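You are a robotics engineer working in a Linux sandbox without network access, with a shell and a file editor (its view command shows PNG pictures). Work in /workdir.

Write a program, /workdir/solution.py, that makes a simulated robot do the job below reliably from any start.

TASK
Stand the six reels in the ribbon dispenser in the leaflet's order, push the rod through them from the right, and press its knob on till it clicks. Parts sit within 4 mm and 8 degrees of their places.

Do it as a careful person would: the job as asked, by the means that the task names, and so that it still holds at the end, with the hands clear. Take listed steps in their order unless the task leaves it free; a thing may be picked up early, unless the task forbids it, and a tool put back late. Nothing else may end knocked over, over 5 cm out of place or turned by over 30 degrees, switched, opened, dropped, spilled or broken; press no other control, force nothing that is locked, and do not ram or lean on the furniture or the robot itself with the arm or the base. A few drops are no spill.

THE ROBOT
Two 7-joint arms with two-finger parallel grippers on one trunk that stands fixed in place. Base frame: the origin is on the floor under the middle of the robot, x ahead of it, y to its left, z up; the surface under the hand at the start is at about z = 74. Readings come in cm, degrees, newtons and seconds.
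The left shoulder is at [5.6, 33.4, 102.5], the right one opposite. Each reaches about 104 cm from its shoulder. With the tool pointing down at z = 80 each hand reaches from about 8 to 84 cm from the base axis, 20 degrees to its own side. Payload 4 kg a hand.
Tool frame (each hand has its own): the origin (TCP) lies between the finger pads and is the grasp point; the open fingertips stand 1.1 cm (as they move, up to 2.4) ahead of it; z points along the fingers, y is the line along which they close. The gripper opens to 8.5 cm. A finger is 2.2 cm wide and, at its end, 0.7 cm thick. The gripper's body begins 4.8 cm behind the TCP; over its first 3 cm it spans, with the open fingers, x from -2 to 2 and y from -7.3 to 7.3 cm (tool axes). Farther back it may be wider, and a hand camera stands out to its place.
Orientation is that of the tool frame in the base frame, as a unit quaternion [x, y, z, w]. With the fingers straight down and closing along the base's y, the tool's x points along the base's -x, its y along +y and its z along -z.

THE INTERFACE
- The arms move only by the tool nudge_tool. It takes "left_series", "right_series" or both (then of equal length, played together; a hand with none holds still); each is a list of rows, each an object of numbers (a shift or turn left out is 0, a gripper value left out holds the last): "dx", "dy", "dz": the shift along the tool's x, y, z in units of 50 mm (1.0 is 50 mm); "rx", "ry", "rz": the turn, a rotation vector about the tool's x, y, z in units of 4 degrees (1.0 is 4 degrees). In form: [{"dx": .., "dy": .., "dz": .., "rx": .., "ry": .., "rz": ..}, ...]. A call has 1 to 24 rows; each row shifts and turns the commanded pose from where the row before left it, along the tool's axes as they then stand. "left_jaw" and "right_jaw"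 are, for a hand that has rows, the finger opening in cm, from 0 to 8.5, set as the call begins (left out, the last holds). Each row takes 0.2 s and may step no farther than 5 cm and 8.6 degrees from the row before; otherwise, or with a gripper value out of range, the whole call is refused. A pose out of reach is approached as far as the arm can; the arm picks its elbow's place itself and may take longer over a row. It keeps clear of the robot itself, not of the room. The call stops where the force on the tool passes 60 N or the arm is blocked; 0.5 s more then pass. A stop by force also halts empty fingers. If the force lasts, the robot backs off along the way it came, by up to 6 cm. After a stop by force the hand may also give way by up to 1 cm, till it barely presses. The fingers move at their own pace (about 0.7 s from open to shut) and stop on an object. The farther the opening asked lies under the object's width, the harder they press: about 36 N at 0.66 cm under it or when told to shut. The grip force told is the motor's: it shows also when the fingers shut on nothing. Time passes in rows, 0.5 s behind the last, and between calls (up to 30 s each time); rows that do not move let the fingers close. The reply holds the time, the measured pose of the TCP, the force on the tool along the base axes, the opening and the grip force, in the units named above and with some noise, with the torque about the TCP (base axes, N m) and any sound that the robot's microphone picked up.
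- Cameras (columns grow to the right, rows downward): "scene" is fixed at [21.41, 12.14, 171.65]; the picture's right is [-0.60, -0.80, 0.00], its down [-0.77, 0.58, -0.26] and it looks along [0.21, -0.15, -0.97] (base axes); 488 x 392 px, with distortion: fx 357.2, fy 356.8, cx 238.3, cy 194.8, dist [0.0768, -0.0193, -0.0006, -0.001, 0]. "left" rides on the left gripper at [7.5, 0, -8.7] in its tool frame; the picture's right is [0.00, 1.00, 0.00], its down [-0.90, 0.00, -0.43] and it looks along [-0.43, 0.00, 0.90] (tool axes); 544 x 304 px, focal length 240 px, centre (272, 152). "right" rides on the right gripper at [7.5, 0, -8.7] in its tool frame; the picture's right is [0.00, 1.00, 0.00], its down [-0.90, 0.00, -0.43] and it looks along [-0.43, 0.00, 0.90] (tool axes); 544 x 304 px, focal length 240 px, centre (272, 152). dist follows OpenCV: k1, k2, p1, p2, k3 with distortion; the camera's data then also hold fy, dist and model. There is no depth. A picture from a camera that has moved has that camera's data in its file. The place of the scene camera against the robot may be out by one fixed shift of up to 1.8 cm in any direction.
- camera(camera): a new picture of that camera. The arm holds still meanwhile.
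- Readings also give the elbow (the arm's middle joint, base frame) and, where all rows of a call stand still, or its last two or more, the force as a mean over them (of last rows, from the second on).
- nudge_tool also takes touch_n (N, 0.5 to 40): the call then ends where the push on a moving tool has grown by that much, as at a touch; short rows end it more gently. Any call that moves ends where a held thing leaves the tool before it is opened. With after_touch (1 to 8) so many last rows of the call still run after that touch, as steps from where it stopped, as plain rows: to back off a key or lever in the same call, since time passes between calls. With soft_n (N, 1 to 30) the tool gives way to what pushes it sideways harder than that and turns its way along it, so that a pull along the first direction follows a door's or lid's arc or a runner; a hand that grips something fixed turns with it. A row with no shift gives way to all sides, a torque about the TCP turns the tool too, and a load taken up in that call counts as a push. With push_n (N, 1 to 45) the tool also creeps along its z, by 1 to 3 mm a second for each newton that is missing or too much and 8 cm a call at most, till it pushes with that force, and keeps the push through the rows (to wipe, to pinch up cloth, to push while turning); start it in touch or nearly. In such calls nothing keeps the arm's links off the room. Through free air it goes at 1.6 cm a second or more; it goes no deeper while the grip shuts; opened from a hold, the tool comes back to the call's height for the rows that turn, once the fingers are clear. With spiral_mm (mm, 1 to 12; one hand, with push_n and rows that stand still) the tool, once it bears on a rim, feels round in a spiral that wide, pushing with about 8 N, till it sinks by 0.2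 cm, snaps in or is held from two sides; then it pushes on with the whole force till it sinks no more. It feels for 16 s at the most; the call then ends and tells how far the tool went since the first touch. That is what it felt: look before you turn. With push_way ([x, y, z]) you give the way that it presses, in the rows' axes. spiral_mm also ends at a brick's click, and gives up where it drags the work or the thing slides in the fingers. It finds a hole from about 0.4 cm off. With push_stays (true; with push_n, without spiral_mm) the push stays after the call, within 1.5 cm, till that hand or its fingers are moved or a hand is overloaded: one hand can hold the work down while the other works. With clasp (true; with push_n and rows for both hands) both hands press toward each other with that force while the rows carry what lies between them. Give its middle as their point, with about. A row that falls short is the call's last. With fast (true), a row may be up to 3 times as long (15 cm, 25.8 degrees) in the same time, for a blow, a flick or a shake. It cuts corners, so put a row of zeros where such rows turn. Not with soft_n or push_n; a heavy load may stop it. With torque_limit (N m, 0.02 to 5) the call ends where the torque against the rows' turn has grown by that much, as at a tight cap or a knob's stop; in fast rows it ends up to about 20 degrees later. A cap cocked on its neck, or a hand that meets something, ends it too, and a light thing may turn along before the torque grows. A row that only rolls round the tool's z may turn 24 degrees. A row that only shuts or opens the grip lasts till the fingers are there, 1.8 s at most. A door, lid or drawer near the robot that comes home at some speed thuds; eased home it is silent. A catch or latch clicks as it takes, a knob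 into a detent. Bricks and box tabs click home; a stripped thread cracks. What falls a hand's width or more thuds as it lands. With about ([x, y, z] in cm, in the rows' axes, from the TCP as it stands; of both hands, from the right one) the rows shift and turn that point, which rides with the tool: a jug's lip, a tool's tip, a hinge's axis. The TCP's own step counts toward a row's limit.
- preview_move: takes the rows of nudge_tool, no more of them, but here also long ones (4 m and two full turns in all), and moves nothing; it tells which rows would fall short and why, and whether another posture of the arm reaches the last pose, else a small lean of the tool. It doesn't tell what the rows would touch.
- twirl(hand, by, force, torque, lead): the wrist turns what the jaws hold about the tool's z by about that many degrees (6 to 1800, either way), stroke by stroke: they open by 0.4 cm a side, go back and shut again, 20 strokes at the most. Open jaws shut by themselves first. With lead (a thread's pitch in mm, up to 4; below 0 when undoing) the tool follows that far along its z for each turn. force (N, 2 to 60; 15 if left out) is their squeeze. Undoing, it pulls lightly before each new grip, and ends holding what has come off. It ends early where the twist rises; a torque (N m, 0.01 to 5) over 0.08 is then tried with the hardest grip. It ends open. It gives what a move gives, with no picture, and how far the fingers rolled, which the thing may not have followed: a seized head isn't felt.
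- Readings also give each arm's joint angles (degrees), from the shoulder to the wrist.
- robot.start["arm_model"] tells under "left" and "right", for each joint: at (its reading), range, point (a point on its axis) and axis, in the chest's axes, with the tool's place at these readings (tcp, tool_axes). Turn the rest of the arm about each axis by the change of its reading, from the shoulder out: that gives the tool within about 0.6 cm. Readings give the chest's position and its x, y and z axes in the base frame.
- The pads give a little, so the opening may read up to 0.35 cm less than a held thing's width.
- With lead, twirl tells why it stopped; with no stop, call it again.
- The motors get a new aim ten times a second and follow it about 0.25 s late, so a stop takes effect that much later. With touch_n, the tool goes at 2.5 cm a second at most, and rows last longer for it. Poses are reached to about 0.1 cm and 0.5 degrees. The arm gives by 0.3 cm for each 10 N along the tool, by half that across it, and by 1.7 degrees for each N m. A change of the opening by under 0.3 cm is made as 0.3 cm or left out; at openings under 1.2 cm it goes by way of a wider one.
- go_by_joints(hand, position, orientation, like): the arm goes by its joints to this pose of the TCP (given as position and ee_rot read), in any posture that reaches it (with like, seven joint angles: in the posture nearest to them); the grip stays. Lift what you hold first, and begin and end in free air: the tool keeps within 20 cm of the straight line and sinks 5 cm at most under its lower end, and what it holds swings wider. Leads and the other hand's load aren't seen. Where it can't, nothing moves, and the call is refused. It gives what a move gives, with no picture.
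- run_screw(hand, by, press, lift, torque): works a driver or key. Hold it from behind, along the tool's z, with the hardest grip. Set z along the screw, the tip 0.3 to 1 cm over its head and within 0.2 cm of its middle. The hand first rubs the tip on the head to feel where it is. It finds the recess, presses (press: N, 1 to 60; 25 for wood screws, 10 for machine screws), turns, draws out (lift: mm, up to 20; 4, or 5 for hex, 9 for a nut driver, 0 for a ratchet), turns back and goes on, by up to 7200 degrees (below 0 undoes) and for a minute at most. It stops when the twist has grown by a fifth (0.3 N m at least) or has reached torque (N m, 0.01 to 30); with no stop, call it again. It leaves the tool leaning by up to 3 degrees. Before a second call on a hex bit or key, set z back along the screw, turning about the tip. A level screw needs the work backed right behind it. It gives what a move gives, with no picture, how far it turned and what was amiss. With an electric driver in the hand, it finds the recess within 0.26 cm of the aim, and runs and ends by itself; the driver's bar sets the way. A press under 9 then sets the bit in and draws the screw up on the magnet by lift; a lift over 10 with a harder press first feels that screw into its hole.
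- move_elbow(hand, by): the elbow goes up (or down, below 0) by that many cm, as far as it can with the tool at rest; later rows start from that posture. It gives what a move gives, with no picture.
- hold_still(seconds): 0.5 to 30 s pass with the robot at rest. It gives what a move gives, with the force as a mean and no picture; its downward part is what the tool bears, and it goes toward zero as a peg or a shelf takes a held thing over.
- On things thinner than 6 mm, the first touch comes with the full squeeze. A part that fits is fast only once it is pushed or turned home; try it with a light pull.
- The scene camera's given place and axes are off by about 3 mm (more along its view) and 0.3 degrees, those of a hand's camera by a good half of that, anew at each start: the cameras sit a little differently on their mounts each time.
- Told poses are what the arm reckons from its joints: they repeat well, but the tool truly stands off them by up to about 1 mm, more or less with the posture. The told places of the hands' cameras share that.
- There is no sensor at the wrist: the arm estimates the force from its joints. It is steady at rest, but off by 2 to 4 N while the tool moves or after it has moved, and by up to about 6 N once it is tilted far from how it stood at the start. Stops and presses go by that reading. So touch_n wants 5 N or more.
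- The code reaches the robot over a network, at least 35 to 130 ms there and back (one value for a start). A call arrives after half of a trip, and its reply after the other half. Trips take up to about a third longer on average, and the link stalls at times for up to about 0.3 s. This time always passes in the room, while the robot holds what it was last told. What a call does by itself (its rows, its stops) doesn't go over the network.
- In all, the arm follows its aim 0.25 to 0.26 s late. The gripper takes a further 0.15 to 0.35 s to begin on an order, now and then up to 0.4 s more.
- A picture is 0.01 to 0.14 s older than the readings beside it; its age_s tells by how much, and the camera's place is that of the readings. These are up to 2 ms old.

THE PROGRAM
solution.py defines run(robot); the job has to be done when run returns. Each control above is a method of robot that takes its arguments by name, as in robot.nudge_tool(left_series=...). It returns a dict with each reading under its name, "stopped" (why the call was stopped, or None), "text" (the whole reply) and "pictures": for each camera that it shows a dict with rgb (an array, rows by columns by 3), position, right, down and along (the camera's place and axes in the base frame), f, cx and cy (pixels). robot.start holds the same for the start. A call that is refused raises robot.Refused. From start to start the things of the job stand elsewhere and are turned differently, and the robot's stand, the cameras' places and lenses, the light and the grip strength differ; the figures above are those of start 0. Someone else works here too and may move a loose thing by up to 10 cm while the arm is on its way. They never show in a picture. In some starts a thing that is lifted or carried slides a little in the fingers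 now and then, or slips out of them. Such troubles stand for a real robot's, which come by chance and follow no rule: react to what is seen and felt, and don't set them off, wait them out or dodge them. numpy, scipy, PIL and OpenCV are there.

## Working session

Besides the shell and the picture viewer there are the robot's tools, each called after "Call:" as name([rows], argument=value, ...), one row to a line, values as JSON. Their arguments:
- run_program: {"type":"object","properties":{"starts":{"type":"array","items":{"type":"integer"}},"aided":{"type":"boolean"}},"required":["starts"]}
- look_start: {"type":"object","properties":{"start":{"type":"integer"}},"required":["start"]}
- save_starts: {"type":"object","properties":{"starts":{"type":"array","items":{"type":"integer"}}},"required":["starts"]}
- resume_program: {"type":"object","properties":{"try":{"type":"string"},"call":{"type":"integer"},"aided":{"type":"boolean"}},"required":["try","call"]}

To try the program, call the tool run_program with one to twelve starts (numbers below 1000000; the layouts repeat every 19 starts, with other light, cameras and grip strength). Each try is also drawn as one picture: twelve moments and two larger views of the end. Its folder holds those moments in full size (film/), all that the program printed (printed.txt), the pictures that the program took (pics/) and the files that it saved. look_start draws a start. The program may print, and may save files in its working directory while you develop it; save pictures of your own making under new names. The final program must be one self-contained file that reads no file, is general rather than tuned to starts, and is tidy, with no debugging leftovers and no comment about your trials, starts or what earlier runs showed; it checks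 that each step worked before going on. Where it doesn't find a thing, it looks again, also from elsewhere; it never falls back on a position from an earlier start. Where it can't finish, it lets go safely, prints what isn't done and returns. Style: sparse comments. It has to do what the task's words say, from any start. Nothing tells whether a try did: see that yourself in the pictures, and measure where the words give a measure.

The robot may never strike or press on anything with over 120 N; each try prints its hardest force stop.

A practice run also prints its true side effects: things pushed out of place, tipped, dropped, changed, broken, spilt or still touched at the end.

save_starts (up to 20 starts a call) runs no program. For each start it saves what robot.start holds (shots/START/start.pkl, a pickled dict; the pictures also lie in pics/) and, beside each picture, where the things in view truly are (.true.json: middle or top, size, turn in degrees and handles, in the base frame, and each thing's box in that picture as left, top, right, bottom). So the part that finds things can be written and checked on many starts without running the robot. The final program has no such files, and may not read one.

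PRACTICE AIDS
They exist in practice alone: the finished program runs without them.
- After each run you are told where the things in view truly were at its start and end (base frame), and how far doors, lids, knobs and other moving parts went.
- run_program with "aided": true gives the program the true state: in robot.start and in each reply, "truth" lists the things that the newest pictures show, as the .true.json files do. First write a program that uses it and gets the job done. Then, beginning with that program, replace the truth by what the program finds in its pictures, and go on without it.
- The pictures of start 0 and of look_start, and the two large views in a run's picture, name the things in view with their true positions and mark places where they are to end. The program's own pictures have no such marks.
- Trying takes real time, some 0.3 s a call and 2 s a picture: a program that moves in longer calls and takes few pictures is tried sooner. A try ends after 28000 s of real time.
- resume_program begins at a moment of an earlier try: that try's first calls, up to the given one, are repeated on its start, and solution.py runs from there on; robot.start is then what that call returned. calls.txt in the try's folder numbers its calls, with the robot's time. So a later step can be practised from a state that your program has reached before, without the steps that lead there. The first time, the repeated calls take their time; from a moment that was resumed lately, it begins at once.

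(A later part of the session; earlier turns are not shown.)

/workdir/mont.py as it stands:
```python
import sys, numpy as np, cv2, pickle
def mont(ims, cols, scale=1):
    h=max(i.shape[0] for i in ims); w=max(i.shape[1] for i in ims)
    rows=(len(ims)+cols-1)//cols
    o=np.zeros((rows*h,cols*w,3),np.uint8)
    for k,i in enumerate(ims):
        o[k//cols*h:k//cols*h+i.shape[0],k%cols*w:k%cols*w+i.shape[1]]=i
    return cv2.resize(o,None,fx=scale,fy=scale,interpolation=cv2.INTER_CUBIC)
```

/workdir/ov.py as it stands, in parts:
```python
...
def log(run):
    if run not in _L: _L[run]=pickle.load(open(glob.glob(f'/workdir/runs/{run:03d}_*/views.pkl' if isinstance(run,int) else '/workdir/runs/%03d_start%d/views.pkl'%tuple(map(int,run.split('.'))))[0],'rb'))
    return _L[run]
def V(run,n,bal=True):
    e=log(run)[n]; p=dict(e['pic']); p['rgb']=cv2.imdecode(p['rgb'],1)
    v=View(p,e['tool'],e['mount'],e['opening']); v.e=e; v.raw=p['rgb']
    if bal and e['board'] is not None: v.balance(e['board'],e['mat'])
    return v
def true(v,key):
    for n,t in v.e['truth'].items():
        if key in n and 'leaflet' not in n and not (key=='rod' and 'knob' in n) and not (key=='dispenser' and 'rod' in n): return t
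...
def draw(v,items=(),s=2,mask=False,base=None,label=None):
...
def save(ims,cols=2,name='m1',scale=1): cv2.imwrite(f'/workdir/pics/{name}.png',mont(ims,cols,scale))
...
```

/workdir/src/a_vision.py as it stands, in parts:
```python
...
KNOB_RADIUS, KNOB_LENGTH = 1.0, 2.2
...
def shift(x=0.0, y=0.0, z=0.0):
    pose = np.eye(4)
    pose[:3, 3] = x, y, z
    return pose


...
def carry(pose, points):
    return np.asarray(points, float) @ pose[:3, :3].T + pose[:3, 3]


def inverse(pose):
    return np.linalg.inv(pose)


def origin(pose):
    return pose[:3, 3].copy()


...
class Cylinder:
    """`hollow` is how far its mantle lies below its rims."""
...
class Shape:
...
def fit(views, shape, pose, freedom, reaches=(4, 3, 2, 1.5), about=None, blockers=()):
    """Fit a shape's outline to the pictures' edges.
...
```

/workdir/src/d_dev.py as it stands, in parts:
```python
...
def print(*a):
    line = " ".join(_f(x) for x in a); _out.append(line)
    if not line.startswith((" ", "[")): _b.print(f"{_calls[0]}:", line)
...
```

```bash
cd /workdir && cat src/b_motion.py
```

```text
DOWN = spin(Y * 180)
WRIST_BACK, WRIST_REACH = 31.0, (28.0, 70.0)
POSTURE = [0, 15, 0, 90, 0, 80, 90]
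TRAVEL_Z = TABLE_Z + 15
OPEN = 8.5


class Trouble(Exception):
    """A step that did not work."""


def facing(point, yaw, pitch=0.0, lean=0.0):
    """A tool pose: fingers down and rolled by `yaw`, then swung round y by `pitch` and round x by `lean`."""
    return shift(*point) @ spin((lean, pitch, 0)) @ spin(Z * yaw) @ DOWN


def back(distance):
    return shift(0, 0, -distance)


def apart(a, b):
    """The distance and the angle between two poses."""
    between = inverse(a) @ b
    return np.linalg.norm(origin(between)), np.linalg.norm(rotvec_of(between))


class Rig:
    def __init__(self, robot):
        self.robot, self.reply, self.heard = robot, robot.start, []
        self.left, self.right = Hand(self, "left"), Hand(self, "right")

    def nudge(self, **arguments):
        self.reply = self.robot.nudge_tool(**arguments)
        self.heard += [line for line in self.reply["text"].splitlines() if line.startswith("heard")]


class Hand:
    def __init__(self, rig, side):
        self.rig, self.side, self.sign = rig, side, 1 if side == "left" else -1
        self.shoulder = np.array(rig.reply["chest position"]) + rig.reply["arm_model"][side]["point"][1]
        self.aim, self.mount, self.mat_chroma = self.pose, MOUNT, np.array([0, -0.06])
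        # What it holds, that thing's pose in the tool frame, and the tool's pose when taking it.
        self.load = self.grip = self.taken_at = None

    def reading(self, name):
        return self.rig.reply[f"{self.side}_{name}"]

    @property
    def pose(self):
        return shift(*self.reading("position")) @ spin(Rotation.from_quat(self.reading("ee_rot")).as_rotvec(True))

    @property
    def opening(self):
        return self.reading("opening")

    @property
    def held(self):
        return self.pose @ self.grip

    def calibrate(self, picture):
        """Find how the camera sits on the hand from the open fingers in its picture."""
        view = View(picture, np.eye(4), MOUNT, self.opening)
        view.free[:] = 1
        pads, support = fit([view], PADS, np.eye(4), [0.12, 0.12, 0.17, 0.1, 0.1, 0.1], (8, 6, 4, 3, 2, 1.5), MOUNT)
        if support > 0.6:
            self.mount = inverse(pads) @ MOUNT

    def view(self, picture=None):
        picture = picture or self.rig.robot.camera(camera=self.side)["pictures"][self.side]
        return View(picture, self.pose, self.mount, self.opening)

    def angles(self, pose):
        """The inverse of `facing`, with the yaw inside this wrist's range."""
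        swing = unit(np.cross(-Z, pose[:3, 2])) * np.degrees(np.arccos(np.clip(-pose[2, 2], -1, 1)))
        return np.array([wrap(yaw_of(spin(-swing) @ pose), 140 * self.sign), swing[1], swing[0]])

    def span(self, pose):
        return np.linalg.norm(carry(pose, -Z * WRIST_BACK) - self.shoulder)

    def stretch(self, pose):
        """How far the wrist would be outside its easy reach."""
        return max(WRIST_REACH[0] - self.span(pose), self.span(pose) - WRIST_REACH[1])

    def easy(self, frame, relative, swing=(0, -40, 0)):
        """`frame @ relative`, swung round the frame by as little of `swing` as the reach allows."""
        poses = [frame @ spin(np.multiply(swing, share)) @ relative for share in sorted(np.linspace(-1, 1, 21), key=abs)]
        return next((pose for pose in poses if self.stretch(pose) <= 0), min(poses, key=self.stretch))

    def settle(self):
        """Take up the posture, elbow up, in which the wrist has the range that `angles` assumes."""
        for x, y, z in ((40, 30, 30), (44, 24, 34), (36, 36, 38), (46, 36, 28)):
            goal = facing((x, y * self.sign, TABLE_Z + z), 90 * self.sign)
            try:
                self.rig.reply = self.rig.robot.go_by_joints(
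                    hand=self.side, position=origin(goal).tolist(), like=POSTURE,
                    orientation=Rotation.from_matrix(goal[:3, :3]).as_quat().tolist())
            except self.rig.robot.Refused:
                continue
            self.aim = self.pose
            if np.allclose(self.reading("joint angles"), POSTURE, atol=90):
                return

    def path(self, goals, step, swing):
        """Poses from the commanded one through the goals, at most a step and a swing apart."""
        path = [self.aim]
        for goal in goals:
            start, way = origin(path[-1]), origin(goal) - origin(path[-1])
            angles, turn = self.angles(path[-1]), self.angles(goal) - self.angles(path[-1])
            count = int(max(np.linalg.norm(way) / step, np.linalg.norm(turn) / swing)) + 1
            path += [facing(start + way * k / count, *(angles + turn * k / count)) for k in range(1, count + 1)]
        return path

    def series(self, path):
        steps = [inverse(a) @ b for a, b in zip(path[:24], path[1:25])]
        rows = [np.r_[origin(step) / 5, rotvec_of(step) / 4].tolist() for step in steps]
        return {f"{self.side}_series": [dict(zip(("dx", "dy", "dz", "rx", "ry", "rz"), row)) for row in rows]}

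    def move(self, *goals, jaw=None, step=4.5, rest=2, **options):
        """Go through the goals; tells whether nothing stopped the move."""
        path = self.path(goals or [self.aim], step, 7.5)
        path += path[-1:] * rest
        if jaw is not None:
            options[f"{self.side}_jaw"] = jaw
        while len(path) > 1:
            self.rig.nudge(**self.series(path), **options)
            stopped, path = self.rig.reply["stopped"], path[min(24, len(path) - 1):]
            self.aim = self.pose if stopped else path[0]
            if stopped and "left the tool" in stopped:
                name, self.load = self.load, None
                raise Trouble(f"the {name} has slipped out of the {self.side} hand")
            if stopped:
                return False
        return True

    def set_jaw(self, opening):
        self.move(jaw=opening, rest=0)

    def go(self, *goals, **options):
        """A move through free air that has to arrive."""
        for _ in range(3):
            if not self.move(*goals, **options):
                raise Trouble(f"the {self.side} hand was stopped: {self.rig.reply['stopped']}")
            distance, angle = apart(self.pose, goals[-1])
            if distance < 0.3 and angle < 1.2:
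                return
            self.aim, goals = self.pose, goals[-1:]
        raise Trouble(f"the {self.side} hand can't reach {origin(goals[-1]).round()}")

    def travel(self, goal, height=TRAVEL_Z, **options):
        """Go to a pose by way of a height that clears everything on the board."""
        lifted = [shift(0, 0, max(0, height - pose[2, 3])) @ pose for pose in (self.aim, goal)]
        self.go(*lifted, goal, **options)

    def trim(self, point, within):
        """Shift the hand till the held thing's origin is on a point."""
        for _ in range(6):
            error = point - origin(self.held)
            if np.hypot(error[0], error[2]) < within:
                break
            self.move(shift(*0.6 * error) @ self.aim)
```

```bash
cd /workdir && cat src/c_job.py
```

```text
REEL_GRIP = facing((0, 0, 3.5), 0)
KNOB_GRIP = facing((0, 0.4, fingertip(2) - 0.55), 270)
CRADLE_HEIGHT = 0.6
DROP = 1.0


class Job:
    def __init__(self, robot):
        self.rig = Rig(robot)
        self.left, self.right = self.rig.left, self.rig.right
        self.board = self.dispenser = self.order = None
        self.seen, self.seated = {}, set()
        self.threaded = self.snapped = False

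    # Looking

    def look(self, hand):
        view = hand.view()
        hand.mat_chroma = view.balance(self.board, hand.mat_chroma)
        return view

    def park(self, hand):
        goal = facing((40, self.board[1, 3] + 43 * hand.sign, TABLE_Z + 28), 90 * hand.sign)
        if apart(hand.aim, goal)[0] > 1:
            hand.travel(goal, jaw=OPEN)

    def call_up(self, hand):
        """Make room for a hand, unless the other one is holding something."""
        other = self.right if hand is self.left else self.left
        if not other.load:
            self.park(other)
        return hand

    def overviews(self, hand):
        """Pictures of the board, the first from over its middle."""
        for x, y, height in ((3, 0, 31), (3, 20 * hand.sign, 27), (3, -15 * hand.sign, 27), (-5, 0, 31), (12, 0, 29)):
            hand.travel(hand.easy(self.board @ shift(x, y), facing((0, 0, height), 0, 10)), jaw=OPEN)
            yield self.look(hand)

    def slot(self, index):
        return shift(0, (2.5 - index) * SLOT_PITCH)

    def contents(self):
        return [(SHAPES[self.order[index]], self.slot(index)) for index in self.seated]

    def loads(self):
        return [(SHAPES[hand.load], hand.held) for hand in (self.left, self.right) if hand.load in SHAPES]

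    def blockers(self):
        return self.loads() + [(shape, self.dispenser @ pose) for shape, pose in self.contents()]

    def spot(self, view, name):
        if self.dispenser is not None:
            view.hide(carry(self.dispenser, np.vstack([solid.corners for solid in DISPENSER.solids])))
        if name == "rod":
            return find_rod(view, self.board)
        return find_round(view, SHAPES[name], self.board, CRADLE_HEIGHT * (name == "knob"))

    def search(self, hand, name):
        for view in self.overviews(self.call_up(hand)):
            pose = self.spot(view, name)
            if pose is not None:
                return pose
        raise Trouble(f"can't find the {name}")

    def search_dispenser(self, hand):
        """Find the dispenser anywhere on the board; returns the picture that shows it."""
        centre = carry(self.board, (5, 0, HOLE_HEIGHT))
        for count, view in enumerate(self.overviews(self.call_up(hand))):
            yaws = np.arange(-90, 90, 2.5) if count else np.arange(-30, 31, 2.5)
            pose, support = find_dispenser([view], centre, 26, yaws, self.contents(), (0,) if self.seated else (0, 180))
            if support > 0.58:
                self.dispenser = pose
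                return view
        raise Trouble("can't find the dispenser")

    def track(self, views):
        """Bring the dispenser's pose up to date; returns how far it has moved, or None if it is lost."""
        pose, support = follow_dispenser(views, self.dispenser, self.contents(), self.loads())
        if support < 0.62:
            yaws = yaw_of(self.dispenser) + np.arange(-30, 31, 2.5)
            found = find_dispenser(views, origin(self.dispenser), 12, yaws, self.contents())
            if found[1] > support + 0.08:
                pose, support = found
        if support < 0.5:
            return None
        moved = max(apart(self.dispenser @ shift(0, y), pose @ shift(0, y))[0] for y in (HALF_LENGTH, -HALF_LENGTH))
        self.dispenser = pose
        return moved

    def hover(self, hand, aim):
        """Go to the pose that `aim` gives for the dispenser where it now is; returns the picture from there."""
        for _ in range(4):
            hand.travel(aim(), jaw=None if hand.load else OPEN)
            view = self.look(hand)
            moved = self.track([view])
            if moved is None:
                if hand.load:
                    break
                self.search_dispenser(hand)
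            elif moved < 1.5:
                return view
        raise Trouble("lost sight of the dispenser")

    # Getting ready

    def find_board(self):
        views = []
        for hand in (self.left, self.right):
            hand.calibrate(self.rig.reply["pictures"][hand.side])
            views.append(hand.view(self.rig.reply["pictures"][hand.side]))
        for hand in (self.left, self.right):
            hand.settle()
        for x, y in ((0, 0), (50, -15), (65, -15), (40, -15), (55, -35), (55, 5)):
            if x:
                self.right.travel(self.right.easy(shift(x, y, TABLE_Z), facing((0, 0, 33), 0)))
                views = views[-2:] + [self.right.view()]
            self.board, support = find_board(views, (50, -10, TABLE_Z + BOARD_HEIGHT))
            if support > 0.5:
                view = next(self.overviews(self.call_up(self.right)))
                self.board, support = find_board([view], origin(self.board))
                if support > 0.5:
                    return
        raise Trouble("can't find the board")

    def read_leaflet(self):
        hand = self.call_up(self.right)
        for y, distance in ((-11, 16), (-2, 14), (-20, 14), (-11, 11), (7, 14), (-29, 14), (-2, 10), (-20, 10)):
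            frame = self.board @ shift(24, y, 5.5)
            hand.travel(hand.easy(frame, facing((0, 0, 0), 0, -25) @ back(distance), (0, -20, 0)), jaw=OPEN)
            view = hand.view()
            view.chroma -= hand.mat_chroma
            self.order = read_order(view, frame[2, 3])
            if self.order:
                return
        raise Trouble("can't read the leaflet")

    def is_straight(self):
        place = inverse(self.board) @ self.dispenser
        return abs(yaw_of(place)) < 5 and 4.5 < place[0, 3] < 12.6 and -8 < place[1, 3] < 14

    def straighten(self):
        """Have the dispenser stand as in the leaflet: label to the front, with room at both ends."""
        hand = self.call_up(self.right)

        def front():
            return placed(origin(self.dispenser), wrap(yaw_of(self.dispenser), 0, 180))

        for _ in range(5):
            view = self.hover(hand, lambda: hand.easy(front(), facing((0, 0, 0), 0, -15) @ back(12)))
            self.dispenser = front() @ spin(Z * 180 * (not labelled(view, front())))
            if self.is_straight():
                return
            place = inverse(self.board) @ self.dispenser
            flipped = abs(yaw_of(place)) > 90
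            goal = self.board @ shift(np.clip(place[0, 3], 6.5, 10), np.clip(place[1, 3], -5, 11), HOLE_HEIGHT)
            grasp = self.dispenser @ facing((0, 0, -0.4), -90)
            if hand.stretch(grasp) > 1:
                goal = self.board @ shift(6.5, np.clip(place[1, 3], -5, 3), HOLE_HEIGHT) @ spin(Z * 180 * flipped)
                grasp = hand.easy(self.dispenser @ spin(Z * 180 * flipped), facing((0, 0, -0.4), -90), (35, 0, 0))
            self.take(hand, "dispenser", self.dispenser, grasp, OPEN, 2 * HALF_WIDTH)
            way = [shift(0, 0, 0.8) @ pose for pose in (self.dispenser, goal)]
            if apart(self.dispenser, goal)[1] > 30 or apart(self.dispenser, goal)[0] > 5:
                middle = carry(self.board, (4, np.clip(place[1, 3], -3, 3), HOLE_HEIGHT))
                way = [self.dispenser, placed(middle, yaw_of(self.dispenser)), placed(middle, yaw_of(goal)), goal]
                way = [shift(0, 0, 4.5) @ pose for pose in way]
            hand.go(*(pose @ inverse(hand.grip) for pose in way), step=2)
            hand.taken_at = goal @ inverse(hand.grip)
            self.set_down(hand)
            self.dispenser = goal
        raise Trouble("can't set the dispenser straight")

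    # Handling

    def take(self, hand, name, pose, grasp, jaw, width):
        hand.travel(grasp @ back(4), jaw=jaw)
        if not hand.move(grasp, step=1, touch_n=8):
            hand.go(grasp @ back(4))
            raise Trouble(f"the fingers met something beside the {name}")
        hand.set_jaw(width - 0.8)
        if not -0.35 < hand.opening - width < 0.2:
            self.release(hand, jaw)
            raise Trouble(f"missed the {name}")
        # The fingers have centred it and set it square.
        slip = origin(inverse(grasp) @ hand.pose) * (1, 0, 1)
        hand.load, hand.grip, hand.taken_at = name, shift(*-slip) @ inverse(grasp) @ pose, grasp

    def release(self, hand, jaw, rise=4.5):
        hand.set_jaw(min(OPEN, jaw))
        hand.load = None
        hand.go(hand.aim @ back(rise), step=2)

    def set_down(self, hand):
        hand.move(shift(0, 0, -0.1) @ hand.taken_at, step=1, touch_n=8)
        self.release(hand, hand.opening + 1.7)

    def let_go(self):
        """Put back whatever is still held and lift the hands."""
        for hand in (self.left, self.right):
            if hand.load == "rod" and self.threaded:
                self.release(hand, 3.5)
            elif hand.load:
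                hand.travel(shift(0, 0, 3) @ hand.taken_at)
                self.set_down(hand)
            hand.move(shift(0, 0, max(0, TRAVEL_Z - hand.aim[2, 3])) @ hand.aim)

    def close_in(self, hand, name, viewpoint):
        """Find a loose part and look at it from close by, till it is where it was expected."""
        pose = self.seen.pop(name, None)
        for _ in range(5):
            if pose is None:
                pose = self.search(hand, name)
            self.call_up(hand).travel(viewpoint(pose), jaw=OPEN)
            view = self.look(hand)
            expected, pose = pose, self.spot(view, name)
            if pose is not None and apart(viewpoint(pose), viewpoint(expected))[0] < 2:
                return pose, view
        raise Trouble(f"can't get a good look at the {name}")

    # The reels

    def handiest(self, *poses):
        return min((self.right, self.left), key=lambda hand: sum(max(0, hand.span(pose @ REEL_GRIP) - 58) ** 2
                                                                 for pose in poses))

    def stand_reel(self, index):
        name = self.order[index]
        if self.seen.get(name) is None:
            self.seen[name] = self.search(self.right, name)
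        hand = self.handiest(self.seen[name], self.dispenser @ self.slot(index))
        reel, _ = self.close_in(hand, name, lambda pose: hand.easy(shift(*origin(pose)), REEL_GRIP @ back(6)))
        if rise_of(reel) > 45:
            raise Trouble(f"the {name} reel lies flat")
        reel = placed(origin(reel), wrap(yaw_of(reel), 70 * hand.sign, 180))
        grasp = hand.easy(reel, REEL_GRIP)
        self.take(hand, name, grasp @ inverse(REEL_GRIP), grasp, 4.0, REEL_WIDTH)

        def over(height):
            return hand.easy(shift(0, 0, height) @ self.dispenser @ self.slot(index), inverse(hand.grip))

        view = self.hover(hand, lambda: over(6.5))
        held, support = fit([view], SHAPES[name], hand.held, [0.5, 0.05, 0.5, 0, 0, 0], (10, 7, 4, 3, 2))
        print("   in hand", origin(inverse(hand.held) @ held), support)
        if hand.opening < REEL_WIDTH - 0.4:
            hand.load = None
            raise Trouble(f"the {name} reel has slipped out")
        hand.go(over(5.5))
        if not hand.move(over(DROP), step=1, touch_n=8):
            raise Trouble(f"the {name} reel doesn't go into its slot")
        self.release(hand, REEL_WIDTH + 0.5)
        if not self.stands(hand, name, index):
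            raise Trouble(f"the {name} reel doesn't stand in its slot")
        self.seated.add(index)

    def stands(self, hand, name, index):
        """Whether a reel stands in a slot. It is viewed aslant, so that an empty slot shows wood."""
        view = self.hover(hand, lambda: hand.easy(self.dispenser @ self.slot(index), shift(0, 5, 6.5) @ REEL_GRIP))
        slot = self.dispenser @ self.slot(index)
        print("   stands", name, index, [round(float(filled(view, name, self.dispenser @ self.slot(k))), 1) for k in range(6)])
        return filled(view, name, slot) > 0.65

    # The rod

    def watch(self, y, yaw):
        """Where the left hand looks at a point on the dispenser's axis."""
        return self.left.easy(self.dispenser @ shift(0, y), facing((0, 0, 0), yaw, -12, -8) @ back(9.5), (-30, -25, 0))

    def take_rod(self):
        hand = self.right

        def viewpoint(pose, yaw=0):
            return hand.easy(shift(*carry(pose, -Y * 19)), facing((0, 0, 12), yaw))

        rod, view = self.close_in(hand, "rod", viewpoint)
        hand.travel(viewpoint(rod, -180))
        rod, support = fit([view, self.look(hand)], SHAPES["rod"], rod, [0.5, 0.5, 0.6, 2, 0, 2], (8, 6, 4, 3, 2, 1.5))
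        print("   rod", origin(rod), yaw_of(rod), rise_of(rod), support)
        if support < 0.4:
            raise Trouble("can't see the rod well")
        point = carry(rod, -Y * (SHAFT_LENGTH + HANDLE_LENGTH - 1.5))
        depth = np.clip(point[2] - ground(self.board, point) - 0.5, 0.5, 1.2)
        relative = facing(carry(inverse(rod), point), -270, 0, 15) @ back(fingertip(2 * HANDLE_RADIUS) - depth)
        self.take(hand, "rod", rod, rod @ relative, 3.5, 2 * HANDLE_RADIUS)

    def rod_at(self, y):
        return self.right.easy(self.dispenser @ shift(0, y), inverse(self.right.grip))

    def measure_rod(self):
        """Measure the held rod against the dispenser from two sides."""
        left, views = self.left, []
        for yaw in (0, 180) if left.angles(left.aim)[0] < 90 else (180, 0):
            left.go(self.watch(-HALF_LENGTH, yaw))
            views.append(self.look(left))
        if self.track(views) is None:
            raise Trouble("lost sight of the dispenser")
        blockers = [(shape, self.dispenser @ pose) for shape, pose in self.contents()]
        for view in views:
            pose, _ = fit([view], DISPENSER, self.dispenser, [0.1] * 6, (2, 1.5, 1.2), view.eye, blockers)
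            view.eye = self.dispenser @ inverse(pose) @ view.eye
        blockers.append((DISPENSER, self.dispenser))
        starts = [self.right.pose @ spin(Y * droop) @ self.right.grip for droop in (0, -2, 2, -4, 4, -6, 6)]
        rod, support = max((fit(views, SHAFT, start, [0.5, 0.3, 0.5, 2, 0, 2], (8, 6, 4, 3, 2, 1.5), blockers=blockers)
                            for start in starts), key=lambda found: found[1])
        r = inverse(self.dispenser) @ rod
        print("   rod to dispenser", origin(r), yaw_of(r), rise_of(r), support, "change", origin(inverse(self.right.held) @ rod))
        if support < 0.4:
            raise Trouble("can't see the rod's tip")
        self.right.grip = inverse(self.right.pose) @ rod
        return inverse(self.dispenser) @ rod

    def aim_rod(self, y):
        """Lay the rod along the dispenser's axis with its tip at y."""
        hand, axis = self.right, self.dispenser[:3, 1]
        for _ in range(8):
            skew = np.degrees(np.cross(hand.held[:3, 1], axis))
            if hand.held[:3, 1] @ axis < 0.96:
                raise Trouble("the rod lies askew in the hand")
            if np.linalg.norm(skew) < 0.15:
                break
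            pivot, gain = origin(hand.held), 1 if np.linalg.norm(skew) > 0.6 else 0.6
            error = carry(self.dispenser, Y * y) - pivot
            hand.move(shift(*pivot + gain * error) @ spin(gain * skew) @ shift(*-pivot) @ hand.aim, step=1)
        hand.trim(carry(self.dispenser, Y * y), 0.04)
        r = inverse(self.dispenser) @ hand.held
        print("   aimed", _, origin(r), yaw_of(r), rise_of(r))

    def slide(self, hand, y, **options):
        """Move the held thing's origin along the dispenser's axis to y."""
        way = y - carry(inverse(self.dispenser), origin(hand.held))[1]
        return hand.move(shift(*self.dispenser[:3, 1] * way) @ hand.aim, step=0.5, **options)

    def feed_rod(self, y):
        """Push the tip on to y; tells whether it got there without shoving the dispenser."""
        free = self.slide(self.right, y, touch_n=12)
        moved = self.track([self.look(self.left)])
        r = inverse(self.dispenser) @ self.right.held
        print("   fed", y, free, moved, origin(r), yaw_of(r), rise_of(r))
        if moved is None:
            raise Trouble("lost sight of the dispenser")
        return carry(inverse(self.dispenser), origin(self.right.held))[1] > y - 0.45

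    def thread_rod(self):
        left, right = self.left, self.right
        self.take_rod()
        right.go(shift(0, 0, 5) @ right.aim, step=1.5)
        self.hover(left, lambda: self.watch(0, 0) @ back(5))
        right.travel(shift(0, 0, 3) @ self.rod_at(-HALF_LENGTH - 2.5), height=0, step=3)
        right.go(self.rod_at(-HALF_LENGTH - 2.5), step=1.5)
        for _ in range(8):
            rod = self.measure_rod()
            self.aim_rod(-HALF_LENGTH - 0.8)
            if np.hypot(rod[0, 3], rod[2, 3]) > 0.15 or abs(rod[1, 3] + HALF_LENGTH + 0.8) > 0.5:
                continue
            if self.feed_rod(-HALF_LENGTH + 1.0):
                left.go(self.watch(6, 180 * (left.angles(left.aim)[0] > 90)))
                if all(self.feed_rod(y) for y in (-4, 3, 10.2, 11.9)):
                    self.slide(right, KNOB_SEAT - 0.05, touch_n=12)
                    self.threaded = True
                    return
            self.slide(right, -HALF_LENGTH - 1)
        raise Trouble("the rod doesn't go through")

    # The knob

    def take_knob(self):
        hand = self.left

        def viewpoint(pose, yaw=90):
            return hand.easy(placed(origin(pose), yaw_of(self.board)), facing((0, 0, 8), yaw))

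        knob, view = self.close_in(hand, "knob", viewpoint)
        views = [view]
        for yaw in (180, 270):
            hand.go(viewpoint(knob, yaw))
            views.append(self.look(hand))
        knob = placed(origin(knob), yaw_of(self.board))
        knob, support = fit(views, SHAPES["knob"], knob, [0.4, 0.4, 0.4, 3, 0, 4], (8, 6, 4, 3, 2, 1.5))
        print("   knob", origin(knob), yaw_of(knob), rise_of(knob), support)
        if support < 0.5:
            raise Trouble("can't see the knob well")
        self.take(hand, "knob", knob, knob @ KNOB_GRIP, 3.4, 2 * KNOB_RADIUS)
        self.knob_check()

    def knob_check(self):
        hand = self.left
        view = self.look(hand)
        held, support = fit([view], SHAPES["knob"], hand.held, [0.05, 0.01, 0.5, 0, 0, 0], (8, 6, 4, 3, 2))
        print("   knob in hand", origin(inverse(hand.held) @ held), support)
        return view

    def press_knob(self):
        hand = self.left
        self.take_knob()

        def knob_at(y):
            return hand.easy(self.dispenser @ shift(0, y), inverse(hand.grip))

        hand.travel(knob_at(KNOB_SEAT + 4), height=TABLE_Z + 10, step=3)
        view = self.knob_check()
        pose, support = fit([view], DISPENSER, self.dispenser, [0.2, 0.2, 0.2, 0, 0, 0.3], (3, 2, 1.5, 1.2),
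                            blockers=self.blockers())
        print("   dispenser from the end", origin(inverse(self.dispenser) @ pose), support)
        for x, z in ((0, 0), (0, 0.15), (0, -0.15), (0.15, 0), (-0.15, 0), (0, 0.3), (0, -0.3)):
            hand.go(knob_at(KNOB_SEAT + 1.6))
            hand.trim(carry(pose, (x, KNOB_SEAT + 1.6, z)), 0.04)
            free = self.slide(hand, KNOB_SEAT + 0.2, touch_n=6)
            print("   knob on", x, z, free, origin(inverse(self.dispenser) @ hand.held), hand.reading("force"))
            if carry(inverse(self.dispenser), origin(hand.held))[1] > KNOB_SEAT + 0.5:
                continue
            self.rig.heard.clear()
            start = hand.aim
            while not self.snapped and np.dot(hand.reading("force"), self.dispenser[:3, 1]) < 30 and apart(start, hand.aim)[0] < 5:
                hand.move(shift(*self.dispenser[:3, 1] * -0.4) @ hand.aim, step=0.25)
                self.snapped = any("snap" in sound or "click" in sound for sound in self.rig.heard)
                print("   press", hand.reading("force"), self.rig.heard)
            hand.move(start, step=0.5)
            if self.snapped:
                self.release(hand, 3.4)
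                self.release(self.right, 3.4)
                return
        raise Trouble("the knob doesn't click on")

    # The whole job

    def work(self):
        if self.board is None:
            self.find_board()
        if self.order is None:
            self.read_leaflet()
        view = self.search_dispenser(self.right)
        self.seen = {name: self.spot(view, name) for name in SHAPES}
        self.straighten()
        for index in range(6):
            if index not in self.seated:
                self.stand_reel(index)
        self.thread_rod()
        self.press_knob()
        for hand in (self.left, self.right):
            self.park(hand)


def run(robot):
    job = Job(robot)
    for _ in range(3):
        try:
            job.work()
            return
        except Trouble as trouble:
            print("Trouble:", trouble)
            job.let_go()
```

```bash
cd /workdir && cat src/d_dev.py; cat ov.py; cat slides.py
```

```text
# ---- development tail ----
import pickle as _pk, time as _time, traceback as _tb
np.set_printoptions(suppress=True, precision=2, linewidth=200)
_run, _log, _T, _job = run, [], {}, [None]
def _f(x):
    if isinstance(x, np.ndarray) and x.shape == (4, 4): return f"{origin(x)} yaw {yaw_of(x):.1f} rise {rise_of(x):.1f}"
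    if isinstance(x, (tuple, list)): return "(" + ", ".join(map(_f, x)) + ")"
    if isinstance(x, (float, np.floating)): return f"{x:.2f}"
    if isinstance(x, Hand): return x.side
    if isinstance(x, View): return f"v{x.n}"
    return str(x) if not callable(x) else ""
import builtins as _b
_out = []
def print(*a):
    line = " ".join(_f(x) for x in a); _out.append(line)
    if not line.startswith((" ", "[")): _b.print(f"{_calls[0]}:", line)
def _true(key):
    for n, t in _T.items():
        if key in n and "leaflet" not in n and not (key == "rod" and "knob" in n) and not (key == "dispenser" and "rod" in n): return f"TRUE {t['centre']} {t['yaw']} {t['tilt']}"
    return ""
def _wrap(owner, name, show=None):
    old = getattr(owner, name) if owner else globals()[name]
    def new(*a, **k):
        if show is None: print(f"[{_calls[0]}] {name}", *a[1:3])
        r = old(*a, **k)
        if show: print(f"   {name}", *show(a, r))
        return r
    setattr(owner, name, new) if owner else globals().__setitem__(name, new)
_calls = [0]
class _Robot:
    def __init__(s, r): s.r = r; s.start = r.start; s.Refused = r.Refused
    def __getattr__(s, n):
        f = getattr(s.r, n)
        def g(**k):
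            _calls[0] += 1
            r = f(**k)
            for t in r.get("truth", None) or []: _T[t["name"]] = t
            extra = [l for l in r["text"].split("\n") if l.startswith(("heard", "stopped")) or "short" in l or "reach" in l]
            if extra: _out.append(f"      !{_calls[0]} {[e[:190] for e in extra]}")
            return r
        return g
_view = Hand.view
def _v(self, picture=None):
    picture = picture or self.rig.robot.camera(camera=self.side)["pictures"][self.side]
    v = _view(self, picture); v.n = len(_log); j = _job[0]
    _log.append(dict(pic=dict(rgb=cv2.imencode(".png", np.asarray(picture["rgb"]))[1], f=picture["f"], cx=picture["cx"], cy=picture["cy"]), tool=self.pose, mount=self.mount, opening=self.opening, side=self.side, mat=self.mat_chroma, call=_calls[0],
                     truth=dict(_T), board=j.board, dispenser=j.dispenser, seated=set(j.seated), order=j.order, held={h.side: (h.load, h.held) for h in (j.left, j.right) if h.load}))
    return v
Hand.view = _v
_init = Job.__init__
def _i(self, robot): _job[0] = self; _init(self, robot)
Job.__init__ = _i
for _n in ("read_leaflet", "straighten", "stand_reel", "thread_rod", "take_rod", "take_knob", "press_knob", "search", "search_dispenser", "take", "let_go"):
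    if hasattr(Job, _n): _wrap(Job, _n)
_wrap(Job, "spot", lambda a, r: (a[1], a[2], r, _true(a[2])))
_wrap(None, "find_board", lambda a, r: (a[0], r, _true("board")))
_wrap(None, "find_dispenser", lambda a, r: (a[0], r, _true("dispenser")))
_wrap(None, "follow_dispenser", lambda a, r: (a[0], r, _true("dispenser")))
_wrap(None, "read_order", lambda a, r: (a[0], r))
def run(robot):
    t0 = _time.process_time()
    try: _run(_Robot(robot))
    except Exception: _b.print(_tb.format_exc())
    finally:
        if "truth" in robot.start:
            for t in robot.camera(camera="scene")["truth"]: _T[t["name"]] = t
            d = _T["ribbon dispenser"]; D = inverse(placed((*d["centre"][:2], 78.5), d["yaw"] + 90))
            got = np.array([carry(D, t["centre"]) for k in (*(c + " " for c in ("white", "teal", "yellow", "pink", "brown", "purple")), "dispenser rod", "rod knob") for n, t in _T.items() if n.startswith(k)])
            want = np.outer([8.5, 5.1, 1.7, -1.7, -5.1, -8.5, -1.2, 12.8], Y)
            _b.print("GOOD" if got.shape == want.shape and abs(got - want).max() < 0.5 else "BAD", "knob-rod", round(np.linalg.norm(got[-1] - got[-2]), 2), end=" ")
        _pk.dump(_log, open("views.pkl", "wb")); open("log.txt", "w").write("\n".join(_out) + "\n"); _b.print("cpu", round(_time.process_time() - t0), "views", len(_log), "END", "snapped" if _job[0].snapped else "NOT DONE")
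import sys,pickle,glob,time,json
import numpy as np, cv2
from mont import mont
_src=''.join(open(f'/workdir/src/{n}.py').read() for n in ('a_vision','b_motion','c_job'))
exec(compile(_src,'sol','exec'),globals())
np.set_printoptions(suppress=True,precision=2,linewidth=200)
_L={}
def log(run):
    if run not in _L: _L[run]=pickle.load(open(glob.glob(f'/workdir/runs/{run:03d}_*/views.pkl' if isinstance(run,int) else '/workdir/runs/%03d_start%d/views.pkl'%tuple(map(int,run.split('.'))))[0],'rb'))
    return _L[run]
def V(run,n,bal=True):
    e=log(run)[n]; p=dict(e['pic']); p['rgb']=cv2.imdecode(p['rgb'],1)
    v=View(p,e['tool'],e['mount'],e['opening']); v.e=e; v.raw=p['rgb']
    if bal and e['board'] is not None: v.balance(e['board'],e['mat'])
    return v
def true(v,key):
    for n,t in v.e['truth'].items():
        if key in n and 'leaflet' not in n and not (key=='rod' and 'knob' in n) and not (key=='dispenser' and 'rod' in n): return t
COL=dict(teal=(200,200,0),purple=(255,0,130),pink=(200,150,255),red=(0,0,255),brown=(30,70,140),yellow=(0,255,255),brass=(0,140,0),white=(255,255,255))
def paint(v,tints=('white','brass','teal','purple','pink','red','brown','yellow')):
    o=np.zeros(v.rgb.shape)
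    for t in tints:
        m=v.map(t)[...,None]; o=o*(1-m)+m*np.array(COL[t])
    return o.astype(np.uint8)
def draw(v,items=(),s=2,mask=False,base=None,label=None):
    im=v.raw[:,:,::-1].copy() if base is None else base.copy()
    if mask: im[v.free==0,2]=np.minimum(im[v.free==0,2],200)+50
    im=cv2.resize(im,None,fx=s,fy=s,interpolation=cv2.INTER_CUBIC)
    for sh,pose,*bl in items:
        for part in sh.parts:
            for q in seen_outline(v,sh,part,pose,*bl)[1]: cv2.circle(im,tuple(((q+.5)*s*16).astype(int)),12,(0,255,0),-1,cv2.LINE_AA,4)
    if label is not None: cv2.putText(im,str(label),(5,15),0,.5,(0,255,255))
    return im
def save(ims,cols=2,name='m1',scale=1): cv2.imwrite(f'/workdir/pics/{name}.png',mont(ims,cols,scale))
if __name__=='__main__':
    r=sys.argv[1]; r=r if '.' in r else int(r); ns=[int(a) for a in sys.argv[2:] if a!='p']
    if 'p' in sys.argv: save(sum(([draw(V(r,n),s=1.5,label=n),draw(V(r,n),s=1.5,base=paint(V(r,n)))] for n in ns),[]))
    else: save([draw(V(r,n),s=1,label=n) for n in ns],3)
from ov import *
import re
for d in sorted(sum((glob.glob(f'runs/{int(a):03d}_*') for a in sys.argv[1:]),[])):
    run='%d.%s'%(int(d[5:8]),d.split('start')[1]); out=[]; last={}
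    for n,e in enumerate(log(run)):
        for side,(name,pose) in e['held'].items():
            class v: pass
            v.e=e; t=true(v,name if name!='dispenser' else 'ribbon')
            if not t or (side!=e['side'] and name!='rod'): continue
            c=carry(pose,-Y*14*(name=='rod')); err=np.array(t['centre'])-c
            if np.linalg.norm(err)>0.45 and np.linalg.norm(err-last.get(name,0))>.3: out.append(f"v{n} {name} {err} {t['yaw']} {t['tilt']}")
            last[name]=err
    print(run,'; '.join(out))
```

```bash
cd /workdir && cat t12.py; ls runs | tail -30; cat runs/017_start10/log.txt | tail -60
```

```text
from ov import *
for run in ['13.0','14.2','14.3','14.4','14.6']+['17.%d'%k for k in (7,8,10,11,12,13,14)]:
    n=[n for n,e in enumerate(log(run)) if e['held'].get('left',[0])[0]=='knob'][0]
    vs=[V(run,n-k) for k in (3,2,1)]; B=vs[0].e['board']; t=true(vs[0],'knob')
    p=find_round(vs[0],SHAPES['knob'],B,.6); o=find_round(V(run,4),SHAPES['knob'],B,.6)
    k,s=fit(vs,SHAPES['knob'],placed(origin(p),yaw_of(B)),[.4,.4,.4,3,0,4],(8,6,4,3,2,1.5))
    print(run,origin(p)-t['centre'],round(yaw_of(p)-yaw_of(B)),round(rise_of(p)),'| far',origin(o)-t['centre'],round(rise_of(o)),'| 3v',origin(k)-t['centre'],round(yaw_of(k)-yaw_of(B),1),round(rise_of(k),1),round(s,2))
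002_start1
003_start1
004_start0
005_start0
007_start0
008_start0
009_start0
010_start0
011_start0
012_start0
013_start0
014_start1
014_start2
014_start3
014_start4
014_start5
014_start6
015_start5
016_start16
016_start5
017_start10
017_start11
017_start12
017_start13
017_start14
017_start7
017_start8
017_start9
   spot v16 pink [33.16  3.17 77.27] yaw 2.3 rise 0.0 TRUE [33.1, 3.2, 77.3] 2.0 90
[65] take right pink
   follow_dispenser (v17) ([52.96  0.36 78.47] yaw 1.9 rise -0.0, 0.76) TRUE [52.9, 0.4, 77.3] -88.0 0
   in hand [-0.51  0.02  0.2 ] 0.69
   follow_dispenser (v18) ([52.97  0.39 78.47] yaw 1.9 rise -0.0, 0.73) TRUE [52.9, 0.4, 77.3] -88.0 0
   stands pink 3 (0.00, 0.00, 0.00, 1.00, 0.00, 0.00)
[76] stand_reel 4
   spot v19 brown [ 34.64 -26.04  77.27] yaw 2.8 rise -0.0 TRUE [34.4, -26.0, 77.3] 2.0 90
[78] take right brown
   follow_dispenser (v20) ([52.97  0.37 78.47] yaw 2.0 rise -0.0, 0.74) TRUE [52.9, 0.4, 77.3] -88.0 0
   in hand [ 0.14 -0.01 -0.31] 0.59
   follow_dispenser (v21) ([52.97  0.37 78.47] yaw 1.9 rise -0.0, 0.81) TRUE [52.9, 0.4, 77.3] -88.0 0
   stands brown 4 (0.00, 0.00, 0.00, 0.00, 1.00, 0.00)
[89] stand_reel 5
   spot v22 purple [32.92  8.32 77.27] yaw 2.0 rise -0.0 TRUE [32.9, 8.4, 77.3] 2.0 90
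[91] take right purple
   follow_dispenser (v23) ([53.    0.35 78.47] yaw 1.9 rise -0.0, 0.69) TRUE [52.9, 0.4, 77.3] -88.0 0
   in hand [-0.16  0.01  0.19] 0.80
   follow_dispenser (v24) ([52.96  0.38 78.47] yaw 1.9 rise -0.0, 0.73) TRUE [52.9, 0.4, 77.3] -88.0 0
   stands purple 5 (0.00, 0.00, 0.00, 0.00, 0.00, 1.00)
[102] thread_rod
[102] take_rod
   spot v25 rod [41.24 -1.49 76.29] yaw 2.3 rise -0.3 TRUE [41.7, -15.5, 76.6] -178.0 90
   rod [41.18 -1.88 76.5 ] 2.40 -0.02 0.60
[107] take right rod
   follow_dispenser (v27) ([52.92  0.26 78.47] yaw 1.8 rise -0.0, 0.66) TRUE [52.9, 0.4, 77.3] -88.0 0
   follow_dispenser (v28, v29) ([52.89  0.33 78.47] yaw 1.9 rise -0.0, 0.75) TRUE [52.9, 0.4, 77.3] -88.0 0
   rod to dispenser [ -0.19 -13.83   0.  ] -0.37 0.23 0.93 change [-0.06  0.38  0.08]
   aimed 4 [  0.01 -12.51   0.03] 0.06 0.14
   follow_dispenser (v30, v31) ([52.9   0.34 78.47] yaw 1.8 rise -0.0, 0.73) TRUE [52.9, 0.4, 77.3] -88.0 0
   rod to dispenser [ -0.   -12.39   0.01] 0.19 -0.06 0.91 change [-0.03  0.14  0.02]
   aimed 7 [  0.01 -12.57   0.01] 0.20 0.18
   follow_dispenser (v32) ([53.    0.32 78.47] yaw 1.7 rise -0.0, 0.57) TRUE [52.9, 0.4, 77.3] -88.0 0
   find_dispenser (v32) ([53.01  0.32 78.47] yaw 1.7 rise 0.0, 0.61) TRUE [52.9, 0.4, 77.3] -88.0 0
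   fed -10.70 True 0.12 [  0.   -10.6   -0.12] 0.12 -0.06
   follow_dispenser (v33) ([52.89  0.3  78.47] yaw 1.9 rise -0.0, 0.61) TRUE [52.9, 0.4, 77.3] -88.0 0
   find_dispenser (v33) ([52.89  0.3  78.47] yaw 1.9 rise -0.0, 0.61) TRUE [52.9, 0.4, 77.3] -88.0 0
   fed -4 True 0.14 [ 0.15 -3.94 -0.17] -0.16 -0.22
   follow_dispenser (v34) ([52.89  0.3  78.47] yaw 1.9 rise -0.0, 0.63) TRUE [52.9, 0.4, 77.3] -88.0 0
   fed 3 True 0.01 [ 0.16  3.03 -0.18] -0.26 -0.23
   follow_dispenser (v35) ([52.92  0.3  78.47] yaw 2.1 rise -0.0, 0.68) TRUE [53.0, 0.4, 77.3] -88.0 0
   fed 10.20 True 0.05 [ 0.2  10.16 -0.13] -0.51 -0.22
   follow_dispenser (v36) ([52.92  0.3  78.47] yaw 2.1 rise -0.0, 0.66) TRUE [53.0, 0.4, 77.3] -88.0 0
   fed 11.90 True 0.00 [ 0.17 11.86 -0.14] -0.44 -0.23
[155] press_knob
[155] take_knob
   spot v37 knob [40.48  9.15 75.57] yaw 2.1 rise -0.0 TRUE [40.6, 8.9, 76.2] 162.0 93
   knob [40.56  8.9  76.28] 1.00 -1.88 0.77
[161] take left knob
   knob in hand [0. 0. 0.] 0.00
   knob in hand [ 0. -0.  0.] 0.00
   dispenser from the end [-0.02 -0.01 -0.05] 0.00
   knob on 0 0 True [-0.01 13.15 -0.03] (-1.10, 0.30, 1.20)
   press (-0.80, 3.60, 1.60) ()
   press (0.30, 7.90, 2.30) ()
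   press (0.60, 10.00, 2.90) ()
   press (-0.20, 11.80, 3.80) ()
   press (-0.50, 16.20, 4.80) ()
      !175 ['heard: snap']
   press (-1.40, 17.60, 6.80) (heard: snap)
```

```bash
cd /workdir && cat t11.py; cat > t13.py <<'E'
from ov import *
PL=Shape([Cylinder(KNOB_RADIUS,-KNOB_LENGTH/2,KNOB_LENGTH/2,None,bevel=.25,spacing=.1)])
ims=[]
for run in ['13.0','14.2','14.3','14.4','14.6']+['17.%d'%k for k in (7,8,10,11,12,13,14)]:
    ns=[n for n,e in enumerate(log(run)) if e['held'].get('left',[0])[0]=='knob']
    out=[]
    for n in ns[:2]:
        v=V(run,n); h=v.e['held']['left'][1]; t=true(v,'knob')
        cands=[fit([v],PL,h@shift(0,y,z),[.05,.3,.3,0,0,0],(4,3,2,1.5)) for y in (0,-.2,.2) for z in (0,-.25)]
        p,s=max(cands,key=lambda c:c[1])
        out.append((origin(inverse(h)@p),s,carry(inverse(h),t['centre'])))
        ims.append(draw(v,[(PL,p)],s=3)[3*130:3*250,3*212:3*332])
    print(run,out[0][0],round(out[0][1],2),out[1][0],round(out[1][1],2),'diff',out[1][0]-out[0][0],'true',out[0][2],out[1][2]-out[0][2])
save(ims,6,scale=.7)
E
python3 t13.py
```

```text
from ov import *
plain=Shape([Cylinder(1,-1.1,1.1,None,bevel=.25,spacing=.1)])
for run in ['13.0','14.2','14.3','14.4','14.6']+['17.%d'%k for k in (7,8,10,11,12,13,14)]:
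    ns=[n for n,e in enumerate(log(run)) if e['held'].get('left',[0])[0]=='knob']
    a,b=V(run,ns[0]),V(run,ns[1]); h=a.e['held']['left'][1]; hb=b.e['held']['left'][1]
    tr=[np.array(true(v,'knob')['centre'])-origin(H) for v,H in ((a,h),(b,hb))]
    s=f"{run} true slide {tr[1]-tr[0]} tilt {true(a,'knob')['tilt']}>{true(b,'knob')['tilt']} est rise {rise_of(h):.1f}>{rise_of(hb):.1f}"
    for sh in (SHAPES['knob'],plain):
        p,s1=fit([a],sh,h,[.01,.5,.5,0,0,0],(8,6,4,3,2)); q,s2=fit([b],sh,hb,[.01,.5,.5,0,0,0],(8,6,4,3,2))
        s+=f" | {origin(inverse(h)@p)[1:]} d {(origin(inverse(hb)@q)-origin(inverse(h)@p))[1:]} {s2:.2f}"
    print(s)
13.0 [-0.    0.04  0.1 ] 0.87 [0.   0.03 0.08] 0.91 diff [ 0.01 -0.02 -0.02] true [ 0.09 -0.08  0.06] [0.01 0.05 0.06]
14.2 [0.   0.05 0.07] 0.94 [ 0.   -0.1   0.13] 0.89 diff [ 0.   -0.15  0.07] true [ 0.02 -0.04 -0.07] [ 0.01 -0.14  0.05]
14.3 [0.01 0.03 0.01] 0.94 [0.01 0.04 0.02] 0.88 diff [-0.    0.    0.01] true [-0.    0.06 -0.08] [ 0.01 -0.01 -0.01]
14.4 [-0.   -0.01  0.12] 0.91 [ 0.01 -0.01  0.12] 0.92 diff [ 0.01 -0.    0.  ] true [-0.    0.02  0.02] [-0.   -0.04  0.05]
14.6 [0.   0.1  0.16] 0.92 [0.01 0.12 0.18] 0.9 diff [0.01 0.02 0.02] true [-0.06 -0.01  0.12] [ 0.03  0.06 -0.05]
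17.7 [-0.    0.1   0.08] 0.89 [0.01 0.12 0.13] 0.83 diff [0.01 0.03 0.05] true [ 0.06  0.07 -0.09] [-0.06 -0.02  0.06]
17.8 [0.01 0.02 0.1 ] 0.92 [-0.    0.08  0.23] 0.81 diff [-0.01  0.07  0.13] true [ 0.05 -0.02 -0.01] [-0.05 -0.    0.01]
17.10 [ 0.01  0.09 -0.  ] 0.92 [0.03 0.02 0.05] 0.81 diff [ 0.02 -0.07  0.05] true [ 0.08  0.1  -0.08] [-0.01 -0.06  0.05]
17.11 [-0.    0.09  0.19] 0.94 [0.01 0.08 0.18] 0.88 diff [ 0.01 -0.01 -0.  ] true [-0.    0.04  0.08] [-0.01 -0.01  0.03]
17.12 [0.   0.02 0.02] 0.91 [0.01 0.03 0.05] 0.88 diff [0.01 0.02 0.03] true [0.06 0.06 0.01] [-0.01 -0.05  0.02]
17.13 [-0.01  0.07  0.11] 0.94 [ 0.   -0.22  0.17] 0.92 diff [ 0.01 -0.29  0.06] true [-0.03  0.08  0.03] [ 0.05 -0.28  0.06]
17.14 [-0.    0.02  0.09] 0.9 [0.01 0.03 0.1 ] 0.88 diff [0.01 0.01 0.01] true [0.02 0.02 0.  ] [-0.08 -0.01 -0.03]
```

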